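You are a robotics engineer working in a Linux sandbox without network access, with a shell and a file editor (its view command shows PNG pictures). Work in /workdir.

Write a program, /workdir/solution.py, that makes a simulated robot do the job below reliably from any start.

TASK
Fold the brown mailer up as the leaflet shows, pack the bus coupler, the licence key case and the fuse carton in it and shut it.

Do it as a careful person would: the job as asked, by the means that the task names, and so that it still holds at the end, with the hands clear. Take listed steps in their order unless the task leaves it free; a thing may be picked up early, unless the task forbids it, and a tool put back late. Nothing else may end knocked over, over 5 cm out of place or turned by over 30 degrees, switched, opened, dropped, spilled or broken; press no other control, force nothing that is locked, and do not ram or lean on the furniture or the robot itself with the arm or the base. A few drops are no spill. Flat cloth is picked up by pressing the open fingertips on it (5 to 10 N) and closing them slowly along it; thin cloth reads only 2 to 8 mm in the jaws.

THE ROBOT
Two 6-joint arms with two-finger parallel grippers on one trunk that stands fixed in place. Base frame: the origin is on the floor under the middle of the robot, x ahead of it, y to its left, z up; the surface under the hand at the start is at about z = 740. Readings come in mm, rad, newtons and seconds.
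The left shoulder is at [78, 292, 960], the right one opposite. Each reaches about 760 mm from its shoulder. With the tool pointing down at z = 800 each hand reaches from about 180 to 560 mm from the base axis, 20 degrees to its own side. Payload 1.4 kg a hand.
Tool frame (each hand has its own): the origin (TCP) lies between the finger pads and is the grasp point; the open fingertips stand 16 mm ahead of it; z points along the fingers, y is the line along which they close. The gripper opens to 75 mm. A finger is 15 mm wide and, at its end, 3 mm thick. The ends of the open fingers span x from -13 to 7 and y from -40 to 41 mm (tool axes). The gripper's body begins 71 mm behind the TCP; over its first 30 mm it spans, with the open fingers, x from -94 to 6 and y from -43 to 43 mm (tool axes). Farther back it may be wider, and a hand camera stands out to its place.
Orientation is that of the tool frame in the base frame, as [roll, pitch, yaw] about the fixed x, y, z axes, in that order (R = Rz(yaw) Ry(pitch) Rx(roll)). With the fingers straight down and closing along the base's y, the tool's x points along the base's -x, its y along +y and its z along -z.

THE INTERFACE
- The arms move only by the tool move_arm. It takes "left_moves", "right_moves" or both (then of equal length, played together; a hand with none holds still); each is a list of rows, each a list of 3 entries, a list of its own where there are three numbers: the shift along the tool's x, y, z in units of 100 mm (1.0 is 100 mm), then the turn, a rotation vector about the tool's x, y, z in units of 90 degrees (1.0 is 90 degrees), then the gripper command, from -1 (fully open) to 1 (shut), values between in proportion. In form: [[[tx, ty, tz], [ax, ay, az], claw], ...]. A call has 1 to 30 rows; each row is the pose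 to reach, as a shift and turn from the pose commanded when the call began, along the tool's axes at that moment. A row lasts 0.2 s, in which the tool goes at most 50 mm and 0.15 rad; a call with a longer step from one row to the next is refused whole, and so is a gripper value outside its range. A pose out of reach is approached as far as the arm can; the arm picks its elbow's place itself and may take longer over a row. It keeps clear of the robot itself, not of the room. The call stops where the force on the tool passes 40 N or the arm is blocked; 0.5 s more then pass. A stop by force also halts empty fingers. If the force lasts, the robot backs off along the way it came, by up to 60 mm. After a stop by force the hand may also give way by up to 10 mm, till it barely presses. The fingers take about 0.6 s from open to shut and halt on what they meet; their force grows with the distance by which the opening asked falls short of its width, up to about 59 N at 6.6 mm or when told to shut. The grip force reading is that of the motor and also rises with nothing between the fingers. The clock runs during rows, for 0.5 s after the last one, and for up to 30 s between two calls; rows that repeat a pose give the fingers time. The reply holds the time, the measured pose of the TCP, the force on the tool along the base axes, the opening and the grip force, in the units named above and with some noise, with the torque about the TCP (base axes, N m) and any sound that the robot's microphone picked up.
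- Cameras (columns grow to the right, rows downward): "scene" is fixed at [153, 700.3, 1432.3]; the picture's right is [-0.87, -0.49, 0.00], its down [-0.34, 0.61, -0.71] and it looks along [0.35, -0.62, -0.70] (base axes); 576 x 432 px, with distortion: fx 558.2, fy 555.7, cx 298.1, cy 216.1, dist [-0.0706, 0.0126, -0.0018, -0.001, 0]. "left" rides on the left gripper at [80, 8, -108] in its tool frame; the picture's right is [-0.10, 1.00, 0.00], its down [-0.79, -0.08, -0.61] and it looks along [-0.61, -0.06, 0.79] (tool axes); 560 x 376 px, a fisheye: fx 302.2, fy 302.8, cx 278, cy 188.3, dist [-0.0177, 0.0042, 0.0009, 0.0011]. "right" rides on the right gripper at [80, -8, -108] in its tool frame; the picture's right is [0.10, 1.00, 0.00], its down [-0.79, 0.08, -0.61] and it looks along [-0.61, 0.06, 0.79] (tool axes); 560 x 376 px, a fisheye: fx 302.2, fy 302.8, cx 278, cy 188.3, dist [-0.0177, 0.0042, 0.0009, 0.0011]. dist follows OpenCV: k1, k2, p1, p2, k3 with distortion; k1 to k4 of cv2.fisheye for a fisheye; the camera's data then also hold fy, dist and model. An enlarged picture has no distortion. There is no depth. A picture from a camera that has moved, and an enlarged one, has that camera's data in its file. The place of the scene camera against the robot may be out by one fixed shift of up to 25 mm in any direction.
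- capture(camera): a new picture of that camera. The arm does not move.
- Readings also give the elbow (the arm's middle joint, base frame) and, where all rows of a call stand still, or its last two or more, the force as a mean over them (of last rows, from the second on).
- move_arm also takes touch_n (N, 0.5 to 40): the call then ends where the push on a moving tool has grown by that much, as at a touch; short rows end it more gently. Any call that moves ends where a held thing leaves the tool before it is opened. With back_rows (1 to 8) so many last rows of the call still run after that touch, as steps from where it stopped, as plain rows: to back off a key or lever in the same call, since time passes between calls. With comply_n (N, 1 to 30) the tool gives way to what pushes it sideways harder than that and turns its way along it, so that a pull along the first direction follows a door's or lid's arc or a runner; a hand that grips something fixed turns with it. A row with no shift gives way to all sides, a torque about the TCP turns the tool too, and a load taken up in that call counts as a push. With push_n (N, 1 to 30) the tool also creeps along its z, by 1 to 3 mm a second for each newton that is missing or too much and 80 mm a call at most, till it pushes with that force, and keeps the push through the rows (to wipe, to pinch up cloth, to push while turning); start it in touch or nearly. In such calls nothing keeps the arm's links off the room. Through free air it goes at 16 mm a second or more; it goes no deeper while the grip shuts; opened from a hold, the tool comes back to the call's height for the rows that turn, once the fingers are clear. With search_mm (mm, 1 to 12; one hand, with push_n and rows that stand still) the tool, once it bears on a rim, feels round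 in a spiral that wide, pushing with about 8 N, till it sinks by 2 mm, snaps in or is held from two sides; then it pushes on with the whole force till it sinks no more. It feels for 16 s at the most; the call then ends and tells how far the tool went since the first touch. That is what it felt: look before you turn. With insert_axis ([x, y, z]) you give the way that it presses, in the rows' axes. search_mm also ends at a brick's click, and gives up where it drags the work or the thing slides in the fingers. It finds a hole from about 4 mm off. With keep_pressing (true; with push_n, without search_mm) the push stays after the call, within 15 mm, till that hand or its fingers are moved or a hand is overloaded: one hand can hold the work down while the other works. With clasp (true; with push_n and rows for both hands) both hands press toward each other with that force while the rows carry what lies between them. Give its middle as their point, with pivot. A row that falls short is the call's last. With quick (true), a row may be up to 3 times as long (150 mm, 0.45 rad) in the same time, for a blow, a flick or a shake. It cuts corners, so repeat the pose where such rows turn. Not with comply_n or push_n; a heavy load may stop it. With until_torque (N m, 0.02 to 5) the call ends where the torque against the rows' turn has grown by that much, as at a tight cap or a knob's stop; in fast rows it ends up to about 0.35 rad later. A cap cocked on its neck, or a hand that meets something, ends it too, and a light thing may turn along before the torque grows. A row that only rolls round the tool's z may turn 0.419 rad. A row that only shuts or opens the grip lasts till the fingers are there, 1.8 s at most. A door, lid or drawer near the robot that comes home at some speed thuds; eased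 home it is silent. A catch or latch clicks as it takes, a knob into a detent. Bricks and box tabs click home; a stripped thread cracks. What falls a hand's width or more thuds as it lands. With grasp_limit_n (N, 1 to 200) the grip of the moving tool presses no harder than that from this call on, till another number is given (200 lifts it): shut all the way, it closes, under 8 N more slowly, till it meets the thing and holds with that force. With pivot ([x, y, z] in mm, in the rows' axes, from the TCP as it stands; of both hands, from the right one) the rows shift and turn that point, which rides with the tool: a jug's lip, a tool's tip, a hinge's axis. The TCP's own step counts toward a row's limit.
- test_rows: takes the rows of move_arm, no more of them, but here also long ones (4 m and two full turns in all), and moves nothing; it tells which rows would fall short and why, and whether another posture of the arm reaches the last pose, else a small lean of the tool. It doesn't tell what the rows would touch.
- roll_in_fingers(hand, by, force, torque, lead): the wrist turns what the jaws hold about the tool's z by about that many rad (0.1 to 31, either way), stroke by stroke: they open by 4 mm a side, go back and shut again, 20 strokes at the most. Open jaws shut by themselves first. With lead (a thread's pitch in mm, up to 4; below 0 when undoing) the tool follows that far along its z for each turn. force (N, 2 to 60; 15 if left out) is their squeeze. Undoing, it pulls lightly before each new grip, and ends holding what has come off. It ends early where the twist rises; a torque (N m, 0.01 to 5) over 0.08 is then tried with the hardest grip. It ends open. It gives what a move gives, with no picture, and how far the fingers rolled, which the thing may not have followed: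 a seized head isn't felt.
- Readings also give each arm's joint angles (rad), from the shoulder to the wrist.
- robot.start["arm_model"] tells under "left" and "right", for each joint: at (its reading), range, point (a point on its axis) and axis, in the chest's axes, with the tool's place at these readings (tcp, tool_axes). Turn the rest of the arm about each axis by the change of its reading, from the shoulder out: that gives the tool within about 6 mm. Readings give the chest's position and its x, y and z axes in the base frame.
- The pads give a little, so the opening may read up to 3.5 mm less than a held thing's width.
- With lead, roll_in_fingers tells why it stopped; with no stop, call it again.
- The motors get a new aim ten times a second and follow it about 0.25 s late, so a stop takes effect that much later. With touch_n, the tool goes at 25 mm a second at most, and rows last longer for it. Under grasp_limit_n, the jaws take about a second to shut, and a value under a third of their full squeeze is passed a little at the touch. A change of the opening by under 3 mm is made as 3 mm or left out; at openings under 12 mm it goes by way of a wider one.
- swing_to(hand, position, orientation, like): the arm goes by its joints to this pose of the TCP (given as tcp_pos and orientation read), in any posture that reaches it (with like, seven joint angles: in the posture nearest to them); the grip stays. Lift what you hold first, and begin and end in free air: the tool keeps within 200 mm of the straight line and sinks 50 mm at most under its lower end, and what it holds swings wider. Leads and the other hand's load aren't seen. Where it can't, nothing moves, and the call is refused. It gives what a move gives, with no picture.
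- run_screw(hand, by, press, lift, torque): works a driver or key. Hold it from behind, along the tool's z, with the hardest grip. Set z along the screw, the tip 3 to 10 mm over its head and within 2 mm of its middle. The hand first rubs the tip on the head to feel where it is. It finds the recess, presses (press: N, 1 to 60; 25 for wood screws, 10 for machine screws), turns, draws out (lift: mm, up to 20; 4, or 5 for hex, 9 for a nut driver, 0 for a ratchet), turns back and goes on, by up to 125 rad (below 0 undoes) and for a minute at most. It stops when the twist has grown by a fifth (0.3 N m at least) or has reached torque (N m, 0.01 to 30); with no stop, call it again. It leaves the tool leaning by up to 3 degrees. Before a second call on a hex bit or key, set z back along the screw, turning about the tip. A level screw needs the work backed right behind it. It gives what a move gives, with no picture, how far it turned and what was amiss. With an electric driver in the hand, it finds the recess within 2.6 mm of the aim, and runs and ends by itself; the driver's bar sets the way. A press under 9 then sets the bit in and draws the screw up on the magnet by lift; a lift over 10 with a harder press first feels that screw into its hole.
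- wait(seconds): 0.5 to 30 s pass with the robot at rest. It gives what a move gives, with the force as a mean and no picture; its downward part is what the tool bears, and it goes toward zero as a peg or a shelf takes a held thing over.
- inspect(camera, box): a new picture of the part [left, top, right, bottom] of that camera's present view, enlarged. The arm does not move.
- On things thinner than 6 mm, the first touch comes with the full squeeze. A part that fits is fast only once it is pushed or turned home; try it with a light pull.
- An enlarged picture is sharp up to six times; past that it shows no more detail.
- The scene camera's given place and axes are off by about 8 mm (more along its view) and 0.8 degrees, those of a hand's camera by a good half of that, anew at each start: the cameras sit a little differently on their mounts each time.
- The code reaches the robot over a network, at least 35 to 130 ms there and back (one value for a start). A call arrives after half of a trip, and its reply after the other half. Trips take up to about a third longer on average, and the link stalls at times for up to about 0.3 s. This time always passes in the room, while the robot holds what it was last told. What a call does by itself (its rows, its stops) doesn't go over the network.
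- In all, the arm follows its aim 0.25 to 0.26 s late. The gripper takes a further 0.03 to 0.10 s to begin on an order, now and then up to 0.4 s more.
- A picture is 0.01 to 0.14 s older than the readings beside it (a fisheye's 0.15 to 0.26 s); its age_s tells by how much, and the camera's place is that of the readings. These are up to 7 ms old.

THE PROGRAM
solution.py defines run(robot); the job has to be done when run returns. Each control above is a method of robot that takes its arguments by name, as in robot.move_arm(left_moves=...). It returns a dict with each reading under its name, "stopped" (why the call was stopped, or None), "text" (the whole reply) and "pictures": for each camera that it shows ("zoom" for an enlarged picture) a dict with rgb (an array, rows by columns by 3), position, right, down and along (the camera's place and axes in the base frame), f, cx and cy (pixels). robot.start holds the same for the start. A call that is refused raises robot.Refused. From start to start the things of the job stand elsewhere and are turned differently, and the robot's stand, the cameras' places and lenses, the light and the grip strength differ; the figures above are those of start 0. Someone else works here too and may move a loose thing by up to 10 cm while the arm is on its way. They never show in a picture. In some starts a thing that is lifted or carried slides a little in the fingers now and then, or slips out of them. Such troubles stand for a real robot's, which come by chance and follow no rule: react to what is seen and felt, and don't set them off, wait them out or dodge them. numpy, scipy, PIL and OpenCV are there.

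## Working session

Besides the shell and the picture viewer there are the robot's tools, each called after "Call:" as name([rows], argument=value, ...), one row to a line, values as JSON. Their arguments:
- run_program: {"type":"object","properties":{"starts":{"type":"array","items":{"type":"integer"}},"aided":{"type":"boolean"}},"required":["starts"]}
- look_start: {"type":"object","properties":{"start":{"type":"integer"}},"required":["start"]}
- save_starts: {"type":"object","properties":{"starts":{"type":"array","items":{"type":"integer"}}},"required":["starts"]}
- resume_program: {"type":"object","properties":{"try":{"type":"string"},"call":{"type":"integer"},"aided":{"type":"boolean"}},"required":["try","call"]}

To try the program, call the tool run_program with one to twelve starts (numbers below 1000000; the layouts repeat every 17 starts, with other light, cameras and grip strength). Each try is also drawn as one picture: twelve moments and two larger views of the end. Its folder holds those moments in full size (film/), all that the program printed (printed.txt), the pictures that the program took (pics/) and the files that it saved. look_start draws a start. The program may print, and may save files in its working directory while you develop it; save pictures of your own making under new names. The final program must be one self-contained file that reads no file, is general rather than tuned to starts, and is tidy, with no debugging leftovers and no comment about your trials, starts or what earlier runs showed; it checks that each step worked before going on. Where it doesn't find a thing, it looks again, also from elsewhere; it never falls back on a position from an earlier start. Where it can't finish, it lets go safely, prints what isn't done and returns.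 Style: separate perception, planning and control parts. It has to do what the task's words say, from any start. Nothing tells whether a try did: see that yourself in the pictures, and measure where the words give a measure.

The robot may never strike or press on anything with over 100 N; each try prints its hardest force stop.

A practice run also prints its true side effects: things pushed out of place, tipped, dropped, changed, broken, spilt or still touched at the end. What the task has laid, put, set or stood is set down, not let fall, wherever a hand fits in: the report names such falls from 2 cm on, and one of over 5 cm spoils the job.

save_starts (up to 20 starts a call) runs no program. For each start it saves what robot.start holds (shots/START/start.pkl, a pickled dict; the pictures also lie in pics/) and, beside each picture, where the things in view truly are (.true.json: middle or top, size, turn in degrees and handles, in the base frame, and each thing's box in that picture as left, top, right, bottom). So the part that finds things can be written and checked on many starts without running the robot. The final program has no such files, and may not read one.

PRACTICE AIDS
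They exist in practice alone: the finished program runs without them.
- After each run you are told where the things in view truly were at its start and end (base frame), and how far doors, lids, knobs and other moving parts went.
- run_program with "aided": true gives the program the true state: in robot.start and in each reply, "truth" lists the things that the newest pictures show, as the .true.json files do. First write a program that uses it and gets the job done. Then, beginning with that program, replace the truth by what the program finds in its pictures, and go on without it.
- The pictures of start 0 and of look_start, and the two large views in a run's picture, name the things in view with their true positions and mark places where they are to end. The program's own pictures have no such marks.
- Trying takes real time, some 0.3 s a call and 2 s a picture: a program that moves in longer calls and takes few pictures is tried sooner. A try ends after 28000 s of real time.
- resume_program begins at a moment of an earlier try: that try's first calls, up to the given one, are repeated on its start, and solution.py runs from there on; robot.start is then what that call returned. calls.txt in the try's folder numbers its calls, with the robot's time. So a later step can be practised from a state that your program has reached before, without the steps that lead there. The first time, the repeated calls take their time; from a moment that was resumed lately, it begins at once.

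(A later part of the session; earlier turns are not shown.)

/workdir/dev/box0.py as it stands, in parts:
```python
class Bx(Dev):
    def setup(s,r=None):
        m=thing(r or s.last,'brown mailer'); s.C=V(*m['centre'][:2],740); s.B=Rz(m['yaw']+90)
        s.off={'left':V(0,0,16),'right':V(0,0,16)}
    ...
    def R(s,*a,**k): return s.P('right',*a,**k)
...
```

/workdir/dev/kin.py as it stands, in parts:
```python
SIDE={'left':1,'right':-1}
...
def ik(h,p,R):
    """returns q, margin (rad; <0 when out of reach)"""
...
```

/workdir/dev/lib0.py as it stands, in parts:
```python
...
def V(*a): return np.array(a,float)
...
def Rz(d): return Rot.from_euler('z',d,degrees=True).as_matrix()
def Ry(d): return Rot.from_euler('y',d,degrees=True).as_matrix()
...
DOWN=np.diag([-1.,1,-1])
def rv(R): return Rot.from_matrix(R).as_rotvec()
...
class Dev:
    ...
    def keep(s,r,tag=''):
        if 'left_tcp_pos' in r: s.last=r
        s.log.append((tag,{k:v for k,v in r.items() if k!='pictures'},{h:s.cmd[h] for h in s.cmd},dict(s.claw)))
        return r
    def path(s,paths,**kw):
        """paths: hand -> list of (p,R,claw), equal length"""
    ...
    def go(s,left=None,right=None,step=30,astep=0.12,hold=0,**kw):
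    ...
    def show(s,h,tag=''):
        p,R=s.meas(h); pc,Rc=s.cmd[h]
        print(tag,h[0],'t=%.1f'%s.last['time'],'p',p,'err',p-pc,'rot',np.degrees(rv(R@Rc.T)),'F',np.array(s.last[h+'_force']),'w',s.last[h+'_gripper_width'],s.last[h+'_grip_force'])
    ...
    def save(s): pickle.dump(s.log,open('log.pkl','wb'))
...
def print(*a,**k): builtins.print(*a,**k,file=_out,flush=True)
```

```bash
cd /workdir/dev; cat lib0.py kin.py box0.py; cat mk.sh res.py mont.py
```

```text
import numpy as np, pickle, cv2
from scipy.spatial.transform import Rotation as Rot, Slerp
np.set_printoptions(suppress=True,precision=1,linewidth=200)
def V(*a): return np.array(a,float)
def unit(v): v=np.asarray(v,float); return v/np.linalg.norm(v)
def Rz(d): return Rot.from_euler('z',d,degrees=True).as_matrix()
def Ry(d): return Rot.from_euler('y',d,degrees=True).as_matrix()
def Rx(d): return Rot.from_euler('x',d,degrees=True).as_matrix()
DOWN=np.diag([-1.,1,-1])
def rv(R): return Rot.from_matrix(R).as_rotvec()
def frame(z,x):
    z=unit(z); x=np.asarray(x,float); x=unit(x-z*(x@z)); return np.column_stack([x,np.cross(z,x),z])
class Dev:
    def __init__(s,robot,cmd=None):
        s.r=robot; s.last=robot.start; s.log=[]
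        s.cmd={h:s.meas(h) for h in ('left','right')}
        s.claw={h:(1-2*s.last[h+'_gripper_width']/75) for h in ('left','right')}
        s.claw={h:float(np.clip(v,-1,1)) for h,v in s.claw.items()}
        if cmd: s.cmd,s.claw=cmd
    def meas(s,h):
        return np.array(s.last[h+'_tcp_pos']),Rot.from_euler('xyz',s.last[h+'_orientation']).as_matrix()
    def keep(s,r,tag=''):
        if 'left_tcp_pos' in r: s.last=r
        s.log.append((tag,{k:v for k,v in r.items() if k!='pictures'},{h:s.cmd[h] for h in s.cmd},dict(s.claw)))
        return r
    def path(s,paths,**kw):
        """paths: hand -> list of (p,R,claw), equal length"""
        n=max(len(v) for v in paths.values())
        for i in range(0,n,30):
            a={}
            for h,P in paths.items():
                p0,R0=s.cmd[h]
                a[h+'_moves']=[[list(map(float,R0.T@(p-p0)/100)),list(map(float,rv(R0.T@R)/(np.pi/2))),float(c)] for p,R,c in P[i:i+30]]
            r=s.r.move_arm(**a,**kw)
            s.last=r
            for h,P in paths.items():
                p,R,c=P[i:i+30][-1]
                s.cmd[h]=(p,R) if not r['stopped'] else s.meas(h)
                s.claw[h]=c
            s.keep(r,'move')
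            if r['stopped']: print('STOP',r['stopped']); break
        return r
    def go(s,left=None,right=None,step=30,astep=0.12,hold=0,**kw):
        g={h:v for h,v in (('left',left),('right',right)) if v is not None}
        n=1; G={}
        for h,v in g.items():
            p0,R0=s.cmd[h]
            p=p0 if v[0] is None else np.asarray(v[0],float); R=R0 if len(v)<2 or v[1] is None else v[1]; c=s.claw[h] if len(v)<3 else v[2]
            G[h]=(p,R,c)
            n=max(n,int(np.ceil(np.linalg.norm(p-p0)/step)),int(np.ceil(np.linalg.norm(rv(R0.T@R))/astep)))
        P={}
        for h,(p,R,c) in G.items():
            p0,R0=s.cmd[h]; w=rv(R0.T@R)
            P[h]=[(p0+(p-p0)*t,R0@Rot.from_rotvec(w*t).as_matrix(),c) for t in list(np.arange(1,n+1)/n)+[1]*hold]
        return s.path(P,**kw)
    def show(s,h,tag=''):
        p,R=s.meas(h); pc,Rc=s.cmd[h]
        print(tag,h[0],'t=%.1f'%s.last['time'],'p',p,'err',p-pc,'rot',np.degrees(rv(R@Rc.T)),'F',np.array(s.last[h+'_force']),'w',s.last[h+'_gripper_width'],s.last[h+'_grip_force'])
    def zoom(s,p,half,cam='scene'):
        if not hasattr(s,'scene'): s.scene=s.r.start['pictures'].get('scene') or s.keep(s.r.capture(camera='scene'))['pictures']['scene']
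        c=s.scene
        d=np.asarray(p)-c['position']; z=d@c['along']; x,y=d@c['right']/z,d@c['down']/z
        k=1+c['dist'][0]*(x*x+y*y); u,v=c['cx']+c['f']*x*k,c['cy']+c['fy']*y*k; w=half*c['f']/z
        H,W=c['rgb'].shape[:2]
        u=np.clip(u,w,W-w); v=np.clip(v,w*.75,H-w*.75)
        return s.keep(s.r.inspect(camera='scene',box=[int(u-w),int(v-w*.75),int(u+w),int(v+w*.75)]),'zoom')
    def save(s): pickle.dump(s.log,open('log.pkl','wb'))
def angles(r):
    return ' '.join('%s=%.0f'%(''.join(w[0] for w in t['name'].split()[2:]),t['now']) for t in r.get('truth',[]) if 'now' in t)
def thing(r,name):
    for t in r.get('truth',[]):
        if t['name']==name: return t
import builtins
_out=open('out.txt','w')
def print(*a,**k): builtins.print(*a,**k,file=_out,flush=True)
SIDE={'left':1,'right':-1}
QLO=np.array([-2.583,-1.536,0.035,-1.536,0.035,-2.059]); QHI=np.array([3.019,2.059,3.054,1.536,3.107,2.059])
def rx(a): c,s=np.cos(a),np.sin(a); return np.array([[1,0,0],[0,c,-s],[0,s,c]])
def ry(a): c,s=np.cos(a),np.sin(a); return np.array([[c,0,s],[0,1,0],[-s,0,c]])
def rz(a): c,s=np.cos(a),np.sin(a); return np.array([[c,-s,0],[s,c,0],[0,0,1]])
def fk(h,q,full=False):
    s=SIDE[h]; R=rz(-s*q[0]); p2=V(60,300*s,960)+R@V(20,0,0)
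    R2=R@ry(q[1]); p3=p2+R2@V(0,0,264)
    R3=R2@ry(q[2]-np.pi/2); p4=p3+R3@V(245,0,60)
    R4=R3@ry(q[3]-np.pi/2); w=p4+R4@V(0,0,-74)
    R5=R4@rx(s*(q[4]-np.pi/2)); R6=R5@rz(s*q[5])@DOWN
    p=w+R6@V(44,0,166.3)
    if full: return p,R6,[(V(60,300*s,920),R),(p2,R2),(p3,R3),(p4,R4),(w,R5)]
    return p,R6
def ik(h,p,R):
    """returns q, margin (rad; <0 when out of reach)"""
    s=SIDE[h]; w=p-R@V(44,0,166.3); d=w-V(60,300*s,960); yaw=np.arctan2(d[1],d[0])
    M=rz(-yaw)@R@DOWN
    pitch=np.arctan2(M[0,2],M[2,2]); roll=-np.arcsin(np.clip(M[1,2],-1,1)); spin=np.arctan2(M[1,0],M[1,1])
    r=np.hypot(d[0],d[1])-20+74*np.sin(pitch); z=d[2]+74*np.cos(pitch)
    L=np.hypot(r,z); l1,l2=264,np.hypot(245,60)
    c=(L*L-l1*l1-l2*l2)/(2*l1*l2); bend=np.arccos(np.clip(c,-1,1))
    q2=np.arctan2(r,z)-np.arctan2(l2*np.sin(bend),l1+l2*np.cos(bend))
    q3=bend+np.arctan2(60,245)
    q=np.array([-s*yaw,q2,q3,pitch-q2-q3+np.pi,np.pi/2+s*roll,s*spin])
    m=min(np.min(q-QLO),np.min(QHI-q),(l1+l2-L)/100)
    return q,m
def joints(r,h): return np.array(r[h+'_joint angles'])[[0,1,3,4,5,6]]
class Bx(Dev):
    def setup(s,r=None):
        m=thing(r or s.last,'brown mailer'); s.C=V(*m['centre'][:2],740); s.B=Rz(m['yaw']+90)
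        s.off={'left':V(0,0,16),'right':V(0,0,16)}
    def P(s,h,x,y,z,R,c=1,f=0):
        """f=+-1: the point is the tip of that finger's pad"""
        s.off[h]=V(0,f*37.5*(1-c)/2,16)
        Rw=s.B@R; return (s.C+s.B@V(x,y,z)-Rw@s.off[h],Rw,c)
    def L(s,*a,**k): return s.P('left',*a,**k)
    def R(s,*a,**k): return s.P('right',*a,**k)
    def tip(s,h):
        p,R=s.meas(h); return s.B.T@(p+R@s.off[h]-s.C)
    def st(s,tag,h='right'):
        pc,Rc=s.cmd[h]; tc=s.B.T@(pc+Rc@s.off[h]-s.C)
        m=thing(s.last,'brown mailer'); a=' '.join(w for w in angles(s.last).split() if not w.endswith(('=0','=-0')))
        mm=m and '%s %.0f'%(s.B.T@(V(*m['centre'])-s.C),m['yaw']) +(' tilt %s'%m['tilt'] if m['tilt'] else '')
        print(tag,h[0],tc,s.tip(h),'F',s.B.T@s.last[h+'_force'],a,'|',mm)
    def Z(s,x,y,z,half): return s.zoom(s.C+s.B@V(x,y,z),half)
    def ang(s,name):
        t=thing(s.last,'brown mailer '+name); return t['now'] if t else np.nan
#!/bin/bash
cd /workdir/dev; cat "$@" > ../solution.py
import sys,pickle,glob,numpy as np
run=glob.glob('/workdir/runs/%03d_*'%int(sys.argv[1]))[0]
L=pickle.load(open(run+'/log.pkl','rb'))
k=int(sys.argv[2]) if len(sys.argv)>2 else len(L)
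off=0
try: off=int(open(run+'/offset.txt').read())
except Exception: pass
if len(sys.argv)<=2: k+=off
_,r,cmd,claw=L[k-1-off]
open('resume.py','w').write('RESUME=(%r,%r)\nRESUME=({h:(np.array(p),np.array(R)) for h,(p,R) in RESUME[0].items()},RESUME[1])\nopen("offset.txt","w").write("%d")\n'%({h:(p.tolist(),R.tolist()) for h,(p,R) in cmd.items()},{h:float(c) for h,c in claw.items()},k))
print(run,k,r.get('time'))
import sys,glob
from PIL import Image, ImageDraw
# usage: mont.py out cols scale files...
out,cols,sc=sys.argv[1],int(sys.argv[2]),float(sys.argv[3]); fs=sys.argv[4:]
w,h=int(576*sc),int(435*sc)
im=Image.new('RGB',(w*cols,h*((len(fs)+cols-1)//cols)))
for i,f in enumerate(fs):
    a=Image.open(f).convert('RGB'); k=min(w/a.width,h/a.height); a=a.resize((int(a.width*k),int(a.height*k)),Image.LANCZOS)
    ImageDraw.Draw(a).text((3,2),f.split('/')[-1][:-4],fill=(255,255,0))
    im.paste(a,((i%cols)*w,(i//cols)*h))
im.save(out)
```

```bash
cd /workdir; cat runs/018_start10/pics/003_zoom.json; cat runs/018_start10/pics/002_scene.json; cat runs/018_start10/pics/015_right.json; cat dev/e9.py; cat shots/10/pics/000_scene.true.json | head -80; python3 dev/mont.py tmp/m.png 3 0.85 runs/018_start10/pics/00[2-9]_*.png runs/018_start10/pics/01[0-6]_*.png
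```

```text
{"position": [-41.2, -260.0, 1577.5], "right": [0.5673, -0.8235, 0.0], "down": [-0.6289, -0.4333, -0.6456], "along": [0.5316, 0.3663, -0.7637], "f": 2530.6, "cx": 765.0, "cy": 1.7, "age_s": 0.048}{"position": [-41.2, -260.0, 1577.5], "right": [0.5673, -0.8235, 0.0], "down": [-0.6289, -0.4333, -0.6456], "along": [0.5316, 0.3663, -0.7637], "f": 510.3, "cx": 298.1, "cy": 216.1, "fy": 508.0, "dist": [-0.0706, 0.0126, -0.0018, -0.001, 0], "model": "radial", "age_s": 0.032}{"position": [278.7, -95.0, 1070.5], "right": [-0.0131, 0.9992, 0.0379], "down": [0.9398, -0.0007, 0.3418], "along": [0.3416, 0.0402, -0.939], "f": 302.2, "cx": 278.0, "cy": 188.3, "fy": 302.8, "dist": [-0.0177, 0.0042, 0.0009, 0.0011], "model": "fisheye", "age_s": 0.229}def run(robot):
    d=Bx(robot); d.setup()
    d.go(left=((250,450,1000),DOWN),right=((200,-500,950),DOWN))
    d.keep(robot.capture(camera='scene'))
    for x,y in [(-80,110),(-80,0),(-80,-110),(0,190),(0,60),(0,-60),(0,-190),(110,90),(110,-90),(220,70),(220,-70)]:
        d.Z(x,y,0,115)
    d.go(right=d.R(-40,-60,190,Ry(25)@DOWN,-1),hold=3)
    d.keep(robot.capture(camera='right'))
    d.keep(robot.inspect(camera='right',box=[140,40,420,228]))
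    d.save()
{"time_s": 0.0, "things": [{"name": "brown mailer", "centre": [407.0, 117.0, 741.0], "size": [176.0, 103.0, 3.0], "yaw": -96.0, "tilt": 0, "foot_top_z": [740.0, 743.0], "box": [218, 228, 320, 309]}, {"name": "bus coupler", "centre": [555.0, -187.0, 748.0], "size": [78.0, 46.0, 16.0], "yaw": 165.0, "tilt": 0, "foot_top_z": [740.0, 756.0], "box": [420, 268, 466, 309]}, {"name": "brown mailer inside", "top": [411.0, 117.0, 743.0], "size": [132.0, 76.0], "yaw": -96.0}, {"name": "licence key case", "centre": [351.0, -192.0, 748.0], "size": [72.0, 44.0, 16.0], "yaw": -108.0, "tilt": 0, "foot_top_z": [740.0, 756.0], "box": [370, 349, 417, 397]}, {"name": "fuse carton", "centre": [566.0, 302.0, 748.0], "size": [70.0, 40.0, 16.0], "yaw": -129.0, "tilt": 0, "foot_top_z": [740.0, 756.0], "box": [235, 164, 259, 193]}, {"name": "earplugs", "centre": [302.0, -460.0, 762.0], "size": [44.0, 44.0, 45.0], "yaw": -90.0, "tilt": 0, "foot_top_z": [740.0, 785.0]}, {"name": "brown mailer left front ear", "centre": [333.0, 233.0, 741.0], "handles": [[338.0, 249.0, 741.0]], "moves": "turns", "axis": [1.0, -0.1, 0.0], "pivot": [328.0, 210.0, 741.0], "now": -0.0, "shut_open": [90.0, 0.0], "box": [184, 248, 218, 280]}, {"name": "brown mailer left outer wall", "centre": [419.0, 240.0, 741.0], "moves": "turns", "axis": [1.0, -0.1, 0.0], "pivot": [416.0, 205.0, 741.0], "now": -0.0, "shut_open": [90.0, 0.0], "box": [194, 211, 255, 258]}, {"name": "brown mailer front wall", "centre": [321.0, 126.0, 741.0], "moves": "turns", "axis": [0.1, 1.0, 0.0], "pivot": [356.0, 122.0, 741.0], "now": 0.0, "shut_open": [90.0, 0.0], "box": [193, 259, 283, 334]}, {"name": "brown mailer left wall top", "centre": [423.0, 279.0, 741.0], "moves": "turns", "axis": [1.0, -0.1, 0.0], "pivot": [423.0, 276.0, 741.0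], "now": -0.0, "shut_open": [90.0, 0.0], "box": [194, 210, 229, 239]}, {"name": "brown mailer left inner wall", "centre": [427.0, 317.0, 741.0], "handles": [[430.0, 344.0, 741.0]], "moves": "turns", "axis": [1.0, -0.1, 0.0], "pivot": [424.0, 282.0, 741.0], "now": -0.0, "shut_open": [90.0, 0.0], "box": [174, 199, 228, 237]}, {"name": "brown mailer left back ear", "centre": [503.0, 216.0, 741.0], "handles": [[501.0, 233.0, 741.0]], "moves": "turns", "axis": [1.0, -0.1, 0.0], "pivot": [503.0, 193.0, 741.0], "now": 0.0, "shut_open": [90.0, 0.0], "box": [242, 203, 278, 228]}, {"name": "folded blue t-shirt", "centre": [495.0, -412.0, 771.0], "size": [215.0, 244.0, 21.0], "yaw": -89.0, "tilt": 0, "foot_top_z": [759.0, 783.0], "box": [481, 299, 599, 443]}, {"name": "brown mailer back wall", "centre": [494.0, 108.0, 741.0], "moves": "turns", "axis": [-0.1, -1.0, 0.0], "pivot": [458.0, 112.0, 741.0], "now": -0.0, "shut_open": [90.0, 0.0], "box": [256, 209, 341, 272]}, {"name": "brown mailer right front ear", "centre": [312.0, 18.0, 741.0], "handles": [[314.0, 1.0, 741.0]], "moves": "turns", "axis": [-1.0, 0.1, 0.0], "pivot": [312.0, 41.0, 741.0], "now": -0.0, "shut_open": [90.0, 0.0], "box": [258, 309, 300, 343]}, {"name": "folded blue t-shirt", "centre": [498.0, -408.0, 750.0], "size": [215.0, 244.0, 21.0], "yaw": -91.0, "tilt": 0, "foot_top_z": [738.0, 762.0], "box": [468, 301, 541, 443]}]}
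```

View /workdir/tmp/m.png

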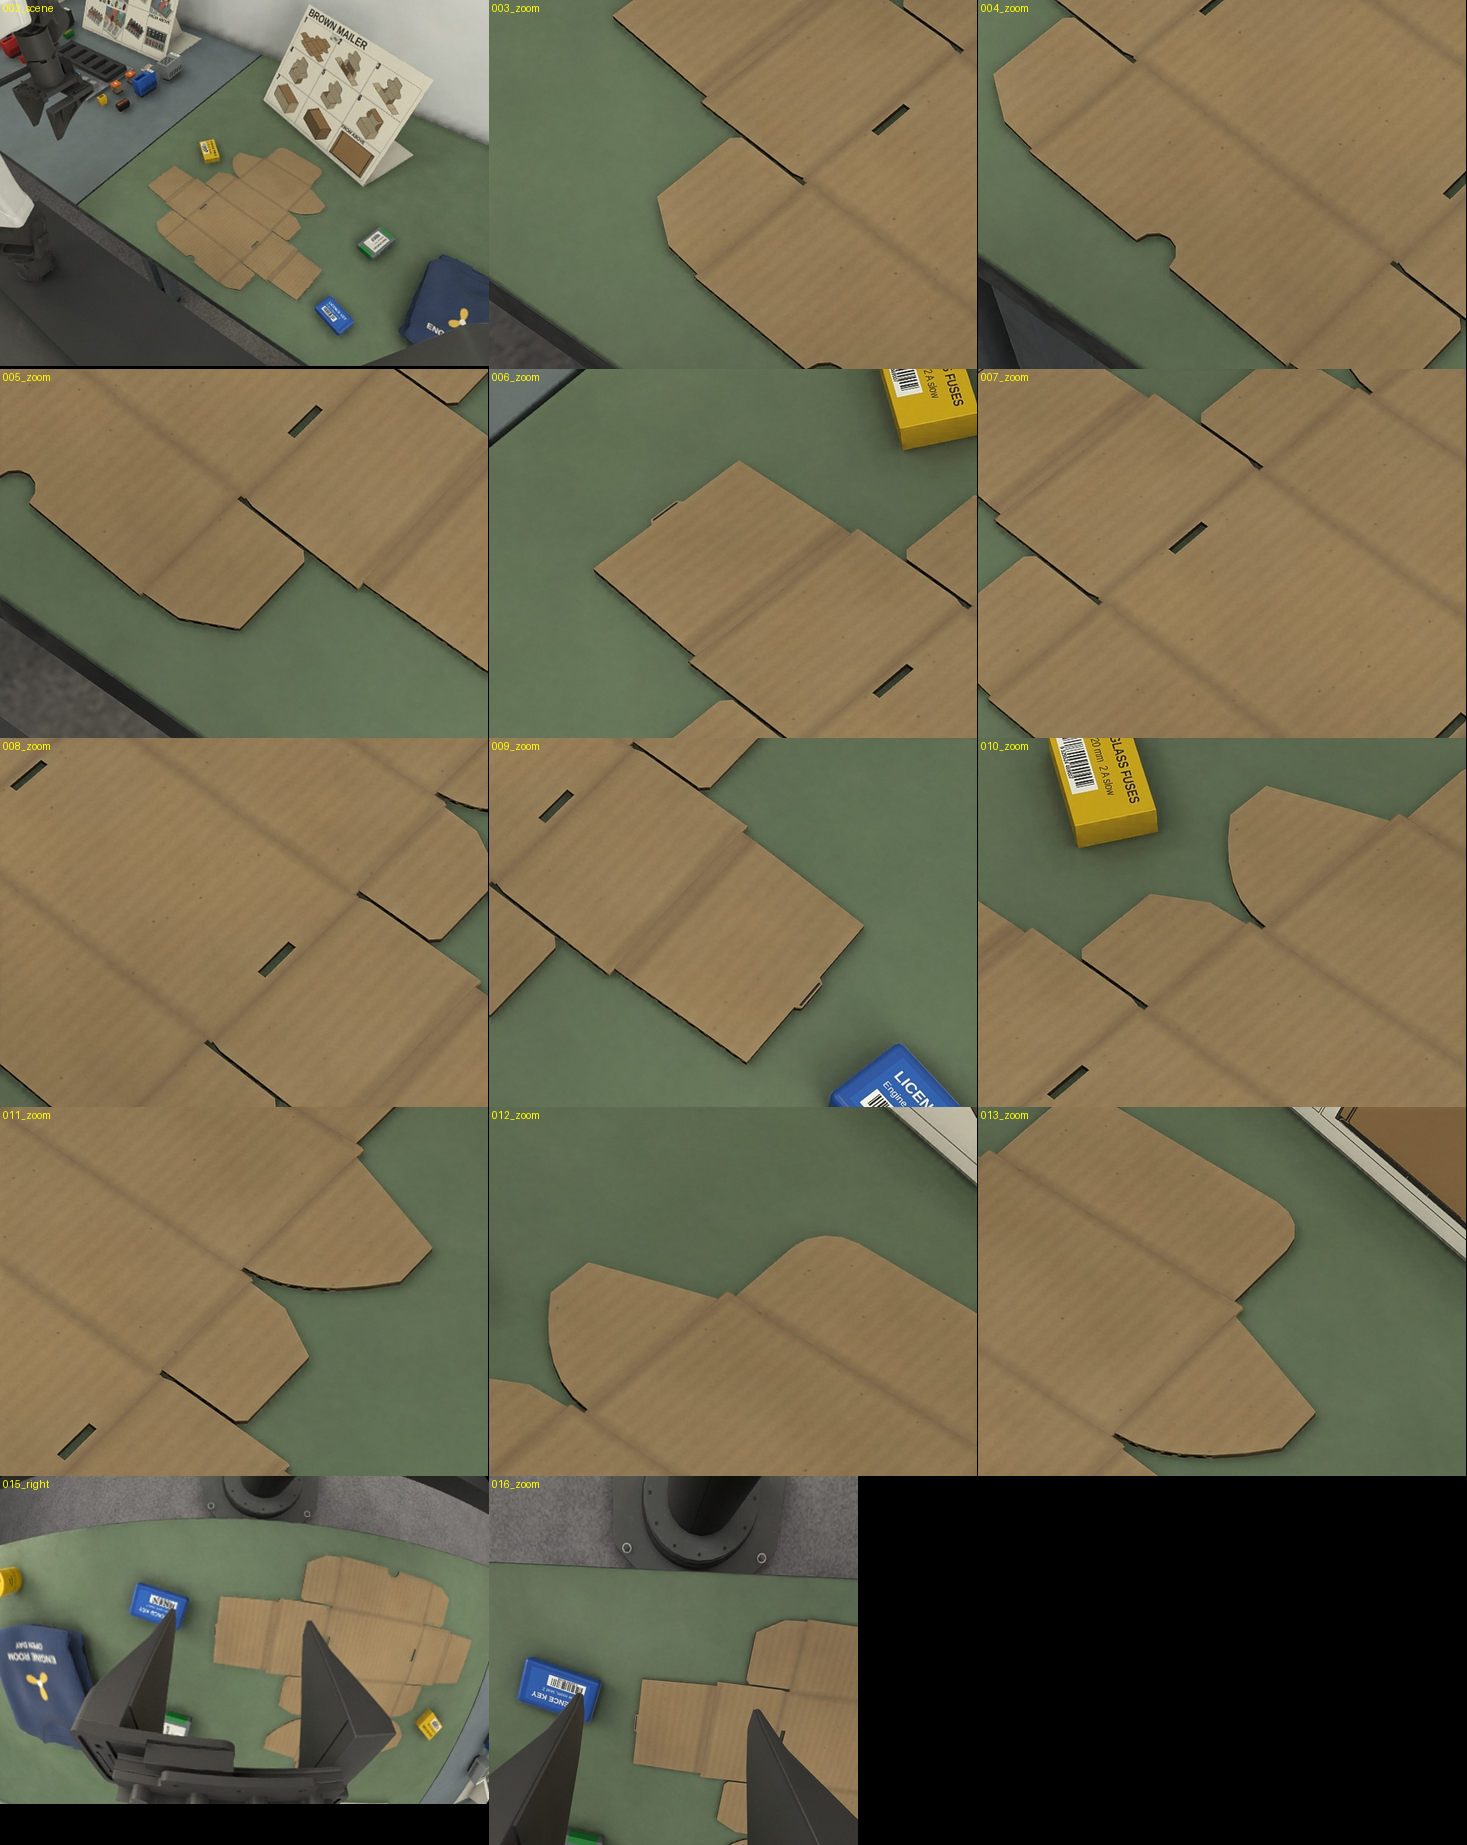

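```bash
cd /workdir; cat > dev/ortho.py <<'EOF'
import json,glob,numpy as np,cv2,sys
sys.path.insert(0,'dev')
from scipy.spatial.transform import Rotation as Rot
C=np.array([407,117,743.]); B=Rot.from_euler('z',-6,degrees=True).as_matrix()
s=3.0
xs=np.arange(-150,310,1/s); ys=np.arange(260,-260,-1/s)
X,Y=np.meshgrid(xs,ys)
P=C+np.stack([X,Y,0*X],-1)@B.T
acc=np.zeros(X.shape+(3,)); w=np.zeros(X.shape)
for f in sorted(glob.glob('runs/018_start10/pics/0*_zoom.json'))[:11]:
    c=json.load(open(f)); im=cv2.imread(f[:-4]+'png')
    d=P-np.array(c['position']); z=d@np.array(c['along'])
    u=c['cx']+c['f']*(d@np.array(c['right']))/z; v=c['cy']+c['f']*(d@np.array(c['down']))/z
    H,W=im.shape[:2]
    ww=np.clip(np.minimum(np.minimum(u,W-1-u),np.minimum(v,H-1-v)),0,None)**3
    o=cv2.remap(im,u.astype('f'),v.astype('f'),cv2.INTER_CUBIC)
    acc+=o*ww[...,None]; w+=ww
o=(acc/np.maximum(w,1e-9)[...,None]).astype('u1')
cv2.imwrite('tmp/ortho.png',o)
EOF
python3 dev/ortho.py
```

```text
(no output)
```

View /workdir/tmp/ortho.png

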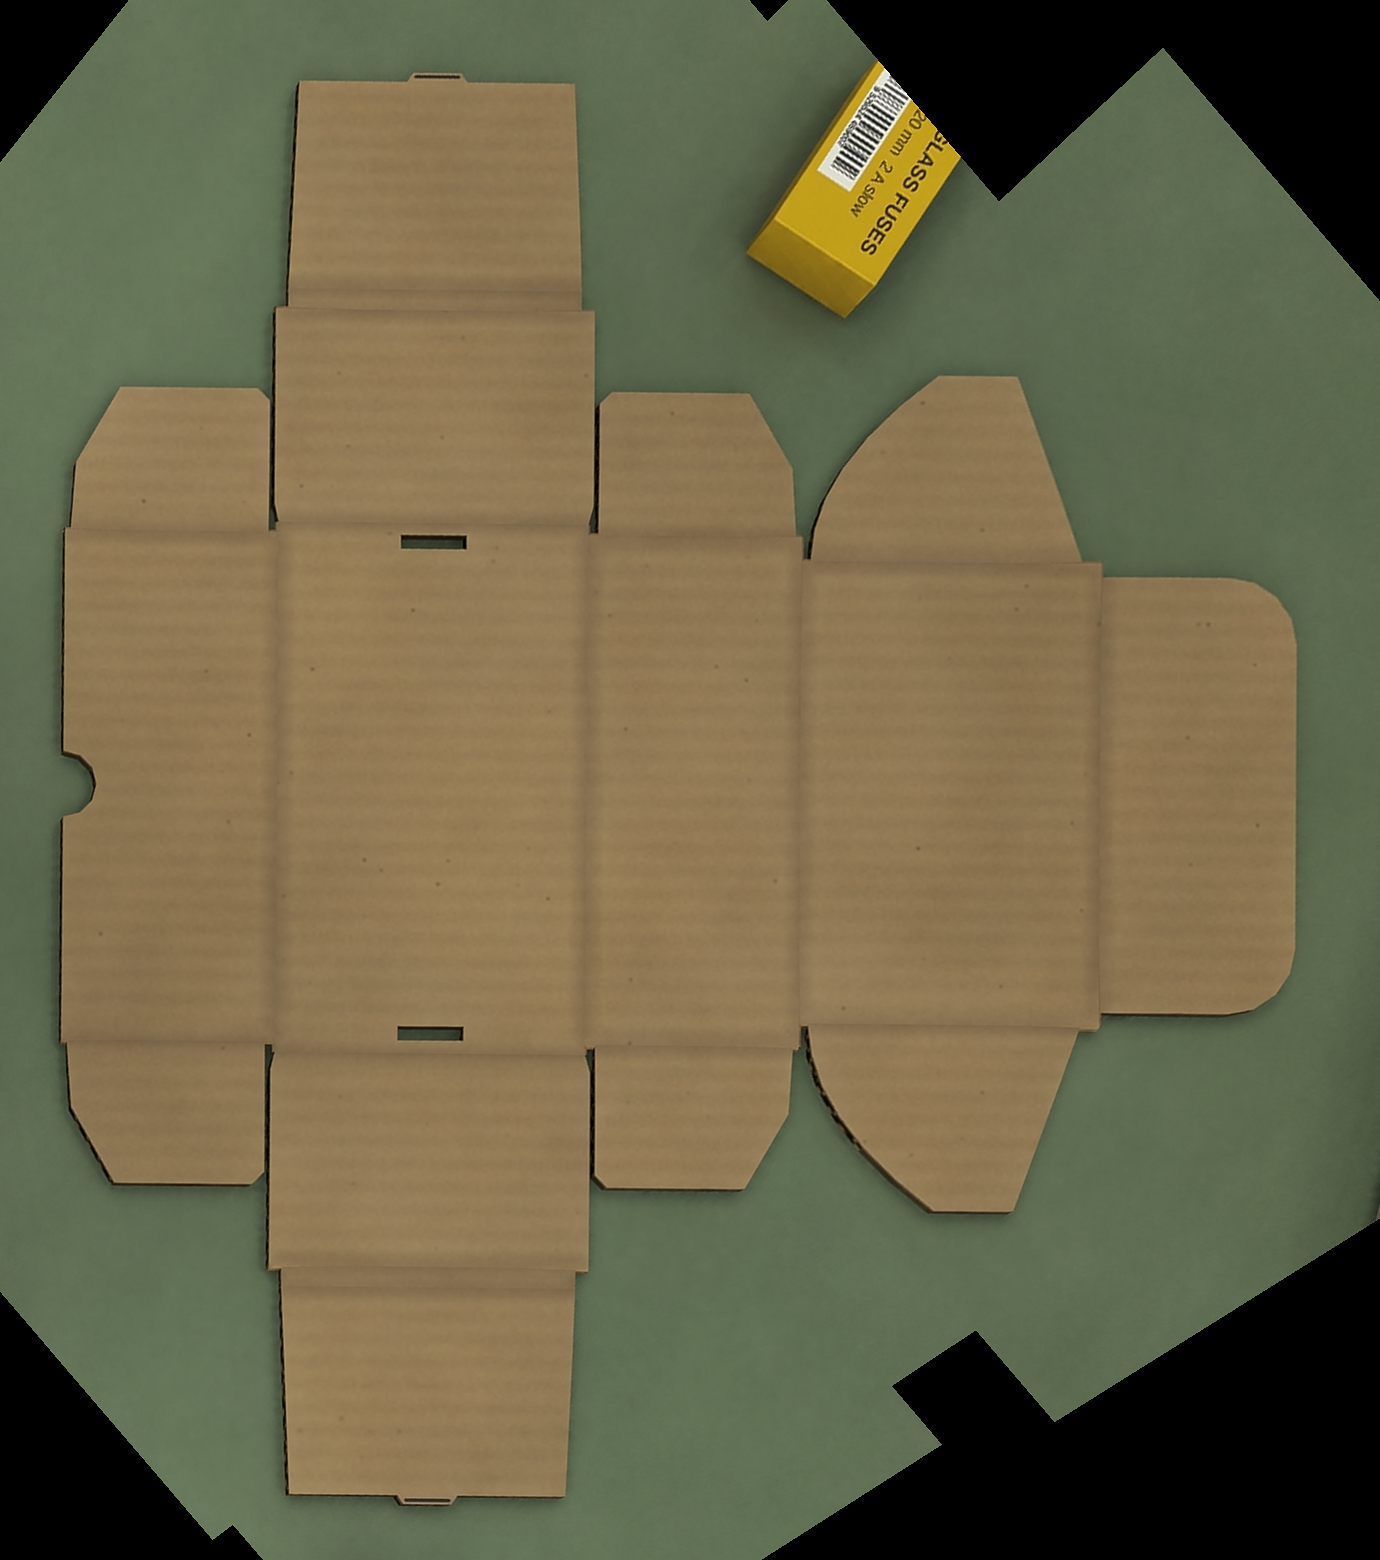

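```bash
cd /workdir; cat > dev/blank.py <<'EOF'
import numpy as np
HALF=[(-111,0),(-114,7.5),(-121.5,10.5),(-121.5,85),(-119.5,85),(-118.5,106.5),(-104,131),(-57.5,131),(-53.8,127.5),(-52.5,127.5),(-52.5,158.3),(-48.5,158.3),(-45.5,232.5),(-10,232.5),(-8,235.5),(8,235.5),(10,232.5),(45.5,232.5),(48.5,158.3),(52.5,158.3),(52.5,127.5),(53.8,127.5),(57.5,131),(104,131),(118.5,106.5),(119.5,85),(122,85),(123.5,77),(125.5,89),(131,103),(141,117),(153,128),(165,137.5),(192,137.5),(213,76.5),(220.5,76.5),(220.5,72),(262,72),(273,69),(281,61),(284,50),(284,0)]
OUT=np.array(HALF+[(x,-y) for x,y in HALF[-2:0:-1]],float)
EOF
cat > dev/maps.py <<'EOF'
import json,glob,numpy as np,cv2,sys
from blank import OUT
from scipy.spatial.transform import Rotation as Rot
s=0.4
xs=np.arange(1000,0,-1/s); ys=np.arange(650,-650,-1/s)
Y,X=np.meshgrid(ys,xs)
P=np.stack([X,Y,0*X+740],-1)
def proj(c,P):
    d=P-np.array(c['position']); z=d@np.array(c['along']); x=(d@np.array(c['right']))/z; y=(d@np.array(c['down']))/z
    r2=x*x+y*y; k=c['dist']
    if c['model']=='fisheye':
        r=np.sqrt(r2); t=np.arctan(r); f=t*(1+k[0]*t**2+k[1]*t**4)/np.maximum(r,1e-9)
    else: f=1+k[0]*r2+k[1]*r2*r2
    u=c['cx']+c['f']*x*f; v=c['cy']+c['fy']*y*f
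    u[z<=0]=-1
    return u,v
ims=[]
for n in range(17):
    f='/workdir/shots/%d/pics/000_scene.'%n
    c=json.load(open(f+'json')); im=cv2.imread(f+'png'); u,v=proj(c,P)
    o=cv2.remap(im,u.astype('f'),v.astype('f'),cv2.INTER_LINEAR)
    T={}
    for g in glob.glob('/workdir/shots/%d/pics/*.true.json'%n):
        for t in json.load(open(g))['things']: T[t['name']]=t
    px=lambda p:np.column_stack([(650-p[:,1])*s,(1000-p[:,0])*s]).astype(int)
    for k,t in T.items():
        if 'size' in t and 'centre' in t:
            a=np.radians(t['yaw']); R=np.array([[np.cos(a),-np.sin(a)],[np.sin(a),np.cos(a)]])
            if k=='brown mailer':
                p=OUT@(R@np.array([[0,-1],[1,0]])).T+t['centre'][:2]; print(n,t['size'],end=' ')
            else: p=(np.array([[1,1],[1,-1],[-1,-1],[-1,1]])*np.array(t['size'][:2])/2)@R.T+t['centre'][:2]
            cv2.polylines(o,[px(p)],True,(255,255,255),1)
    print([k for k in T if not k.startswith('brown')])
    for x in (200,400,600,800):
        for y in range(-600,601,200): cv2.circle(o,tuple(map(int,px(np.array([[x,y]]))[0])),2,(0,0,255),-1)
    cv2.putText(o,str(n),(5,20),0,0.7,(0,255,255),2)
    ims.append(o)
ims.append(0*o)
cv2.imwrite('/workdir/tmp/maps1.png',np.vstack([np.hstack(ims[i:i+3]) for i in (0,3,6)]))
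cv2.imwrite('/workdir/tmp/maps2.png',np.vstack([np.hstack(ims[i:i+3]) for i in (9,12,15)]))
EOF
cd dev; python3 maps.py
```

```text
0 [176.0, 103.0, 3.0] ['bus coupler', 'licence key case', 'fuse carton']
1 [176.0, 103.0, 3.0] ['bus coupler', 'licence key case', 'fuse carton']
2 [176.0, 103.0, 3.0] ['bus coupler', 'licence key case', 'fuse carton']
3 [176.0, 103.0, 3.0] ['bus coupler', 'licence key case', 'fuse carton']
4 [176.0, 103.0, 3.0] ['bus coupler', 'licence key case', 'fuse carton']
5 [176.0, 103.0, 3.0] ['bus coupler', 'licence key case', 'fuse carton']
6 [176.0, 103.0, 3.0] ['bus coupler', 'licence key case', 'fuse carton']
7 [176.0, 103.0, 3.0] ['bus coupler', 'licence key case', 'fuse carton']
8 [176.0, 103.0, 3.0] ['bus coupler', 'licence key case', 'fuse carton']
9 [176.0, 103.0, 3.0] ['bus coupler', 'licence key case', 'fuse carton']
10 [176.0, 103.0, 3.0] ['bus coupler', 'licence key case', 'fuse carton', 'earplugs', 'folded blue t-shirt']
11 [176.0, 103.0, 3.0] ['bus coupler', 'licence key case', 'fuse carton']
12 [176.0, 103.0, 3.0] ['bus coupler', 'licence key case', 'fuse carton']
13 [176.0, 103.0, 3.0] ['bus coupler', 'licence key case', 'fuse carton']
14 [176.0, 103.0, 3.0] ['bus coupler', 'licence key case', 'fuse carton', 'folded blue t-shirt']
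15 [176.0, 103.0, 3.0] ['bus coupler', 'licence key case', 'fuse carton']
16 [176.0, 103.0, 3.0] ['bus coupler', 'licence key case', 'fuse carton']
```

View /workdir/tmp/maps1.png

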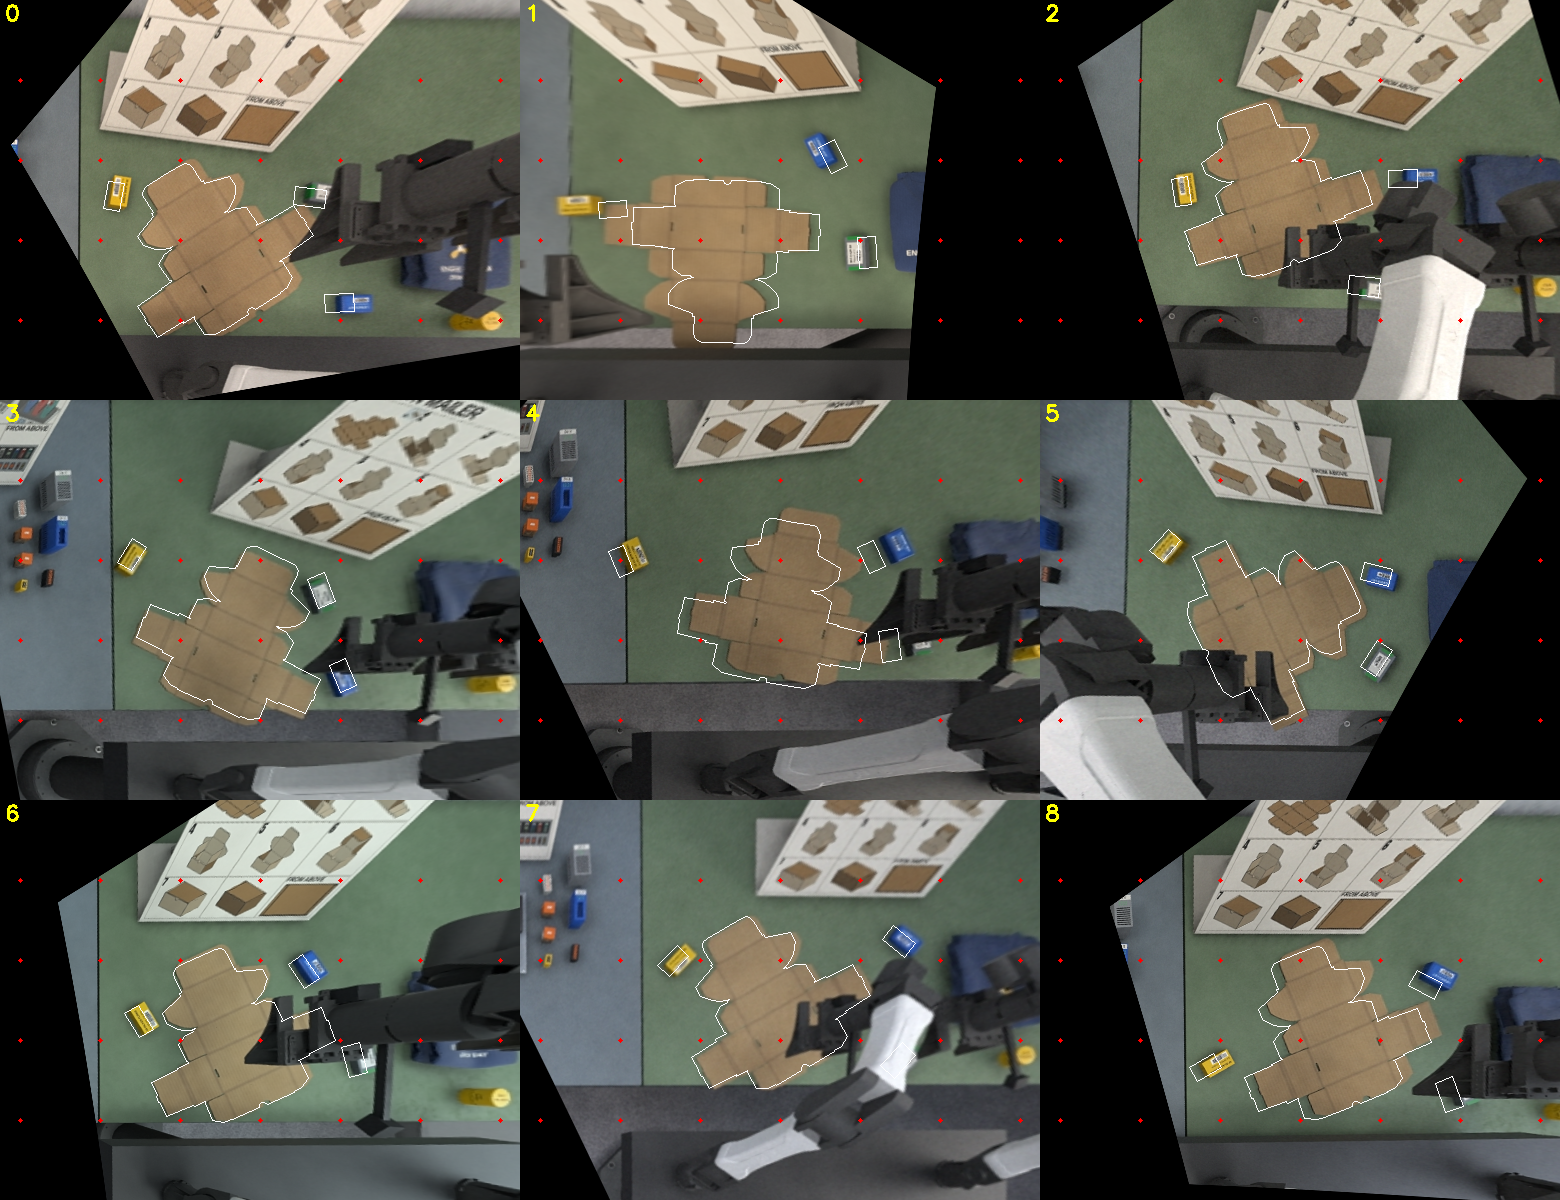

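View /workdir/tmp/maps2.png

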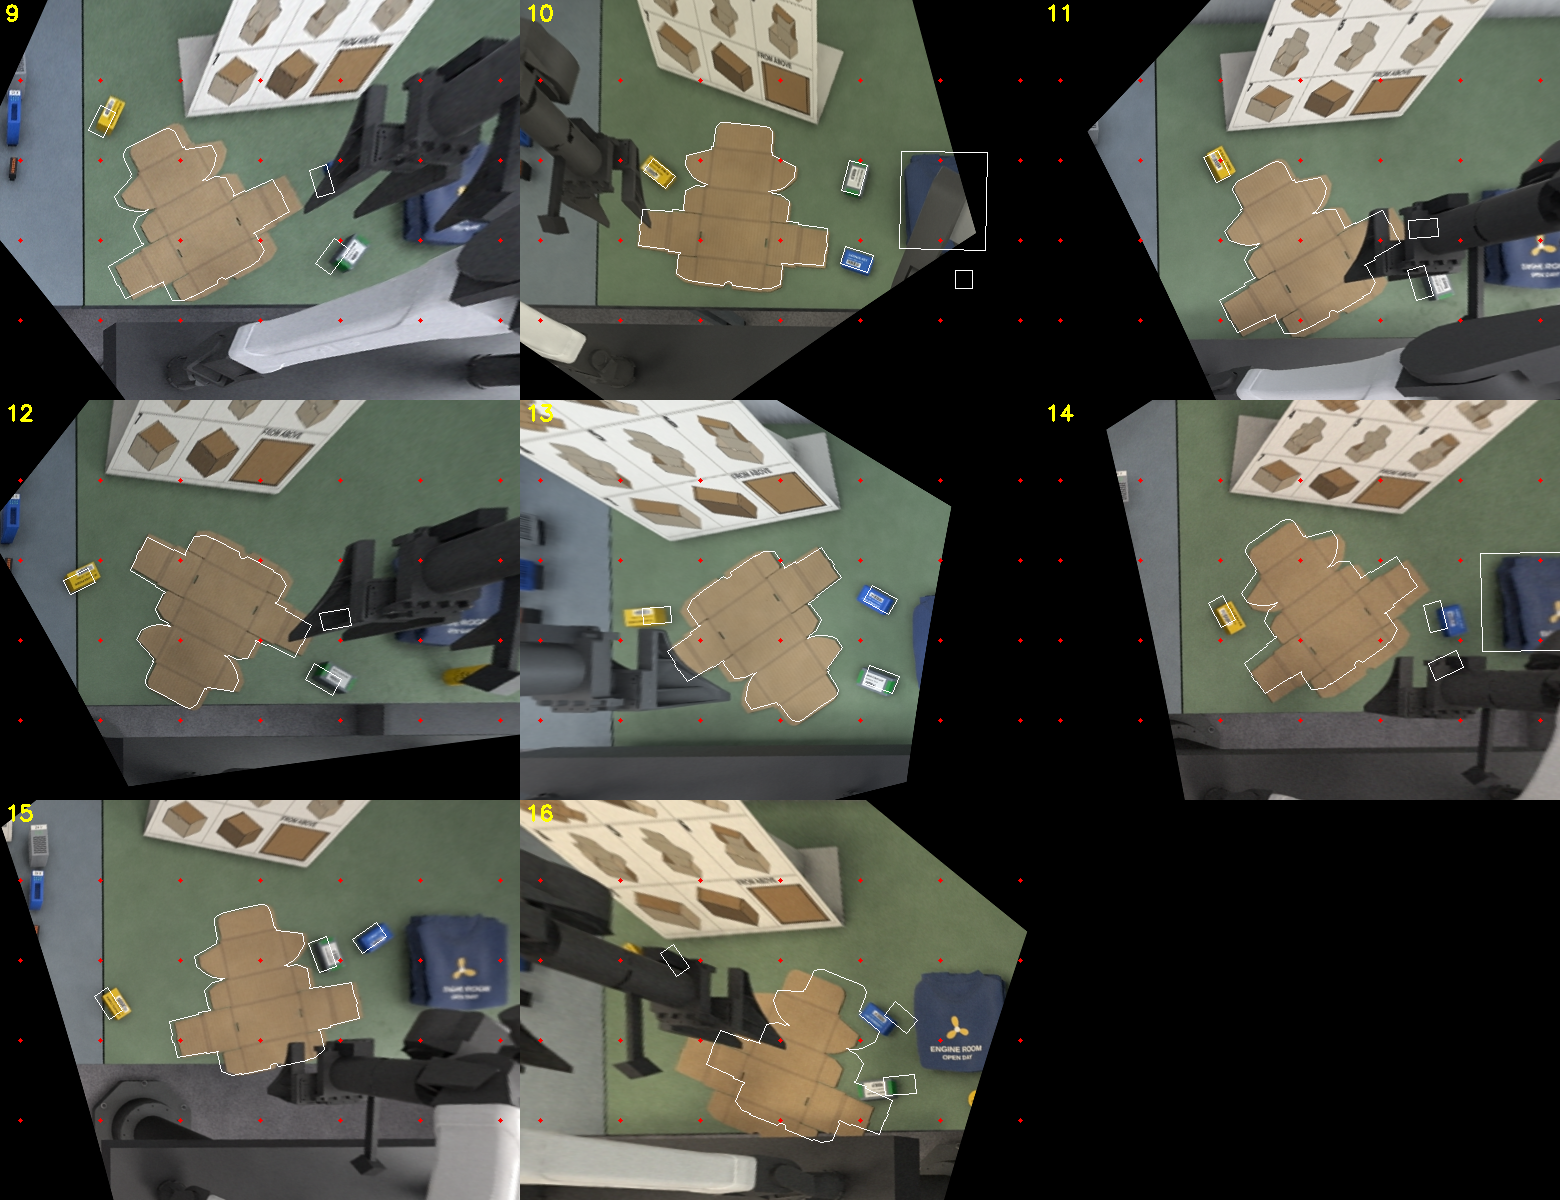

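```bash
cd /workdir
cd dev; cat > e10.py <<'EOF'
def tool(az,tilt,roll=0):
    """points toward azimuth az, tilted from vertical"""
    return Rz(az)@Ry(-tilt)@Rz(roll)@DOWN
def run(robot):
    d=Bx(robot); d.setup()
    rng=np.random.default_rng(1)
    park={'left':((230,430,1000),DOWN),'right':((230,-430,1000),DOWN)}
    d.go(**park)
    for h in ('left','right'):
        s=SIDE[h]; n=0
        while n<16:
            az=-s*rng.uniform(-20,110); R=tool(az,rng.uniform(0,50),rng.uniform(-110,110))
            tip=d.C+V(rng.uniform(-60,100),s*rng.uniform(-60,160),rng.uniform(70,200))
            p=tip-16*R[:,2]
            q,m=ik(h,p,R)
            if m<0.15: continue
            cam=p+R@V(80,0,-108); al=R@V(-.61,0,.79)
            if cam[2]<830 or (p+R@V(-94,0,-55))[2]<810 or al[2]>-0.55 or cam[0]<190 or (p+R@V(-44,0,-166))[0]<200: continue
            hit=cam+al*(740-cam[2])/al[2]
            if np.linalg.norm(hit-d.C)>130: continue
            p0,R0=d.cmd[h]; w=rv(R0.T@R)
            if min(ik(h,p0+(p-p0)*t,R0@Rot.from_rotvec(w*t).as_matrix())[1] for t in np.linspace(0,1,12))<0.05: 
                if n==0: d.go(**{h:((330,s*200,950),Rz(-s*20)@DOWN)})
                continue
            d.go(**{h:(p,R,1)},hold=2,step=40,astep=0.14)
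            d.show(h)
            d.keep(robot.capture(camera=h),'pic'); n+=1
        d.go(**{h:((330,s*200,950),Rz(-s*20)@DOWN)}); d.go(**{h:park[h]})
    d.save()
EOF
./mk.sh lib0.py kin.py box0.py e10.py
```

```text
(no output)
```

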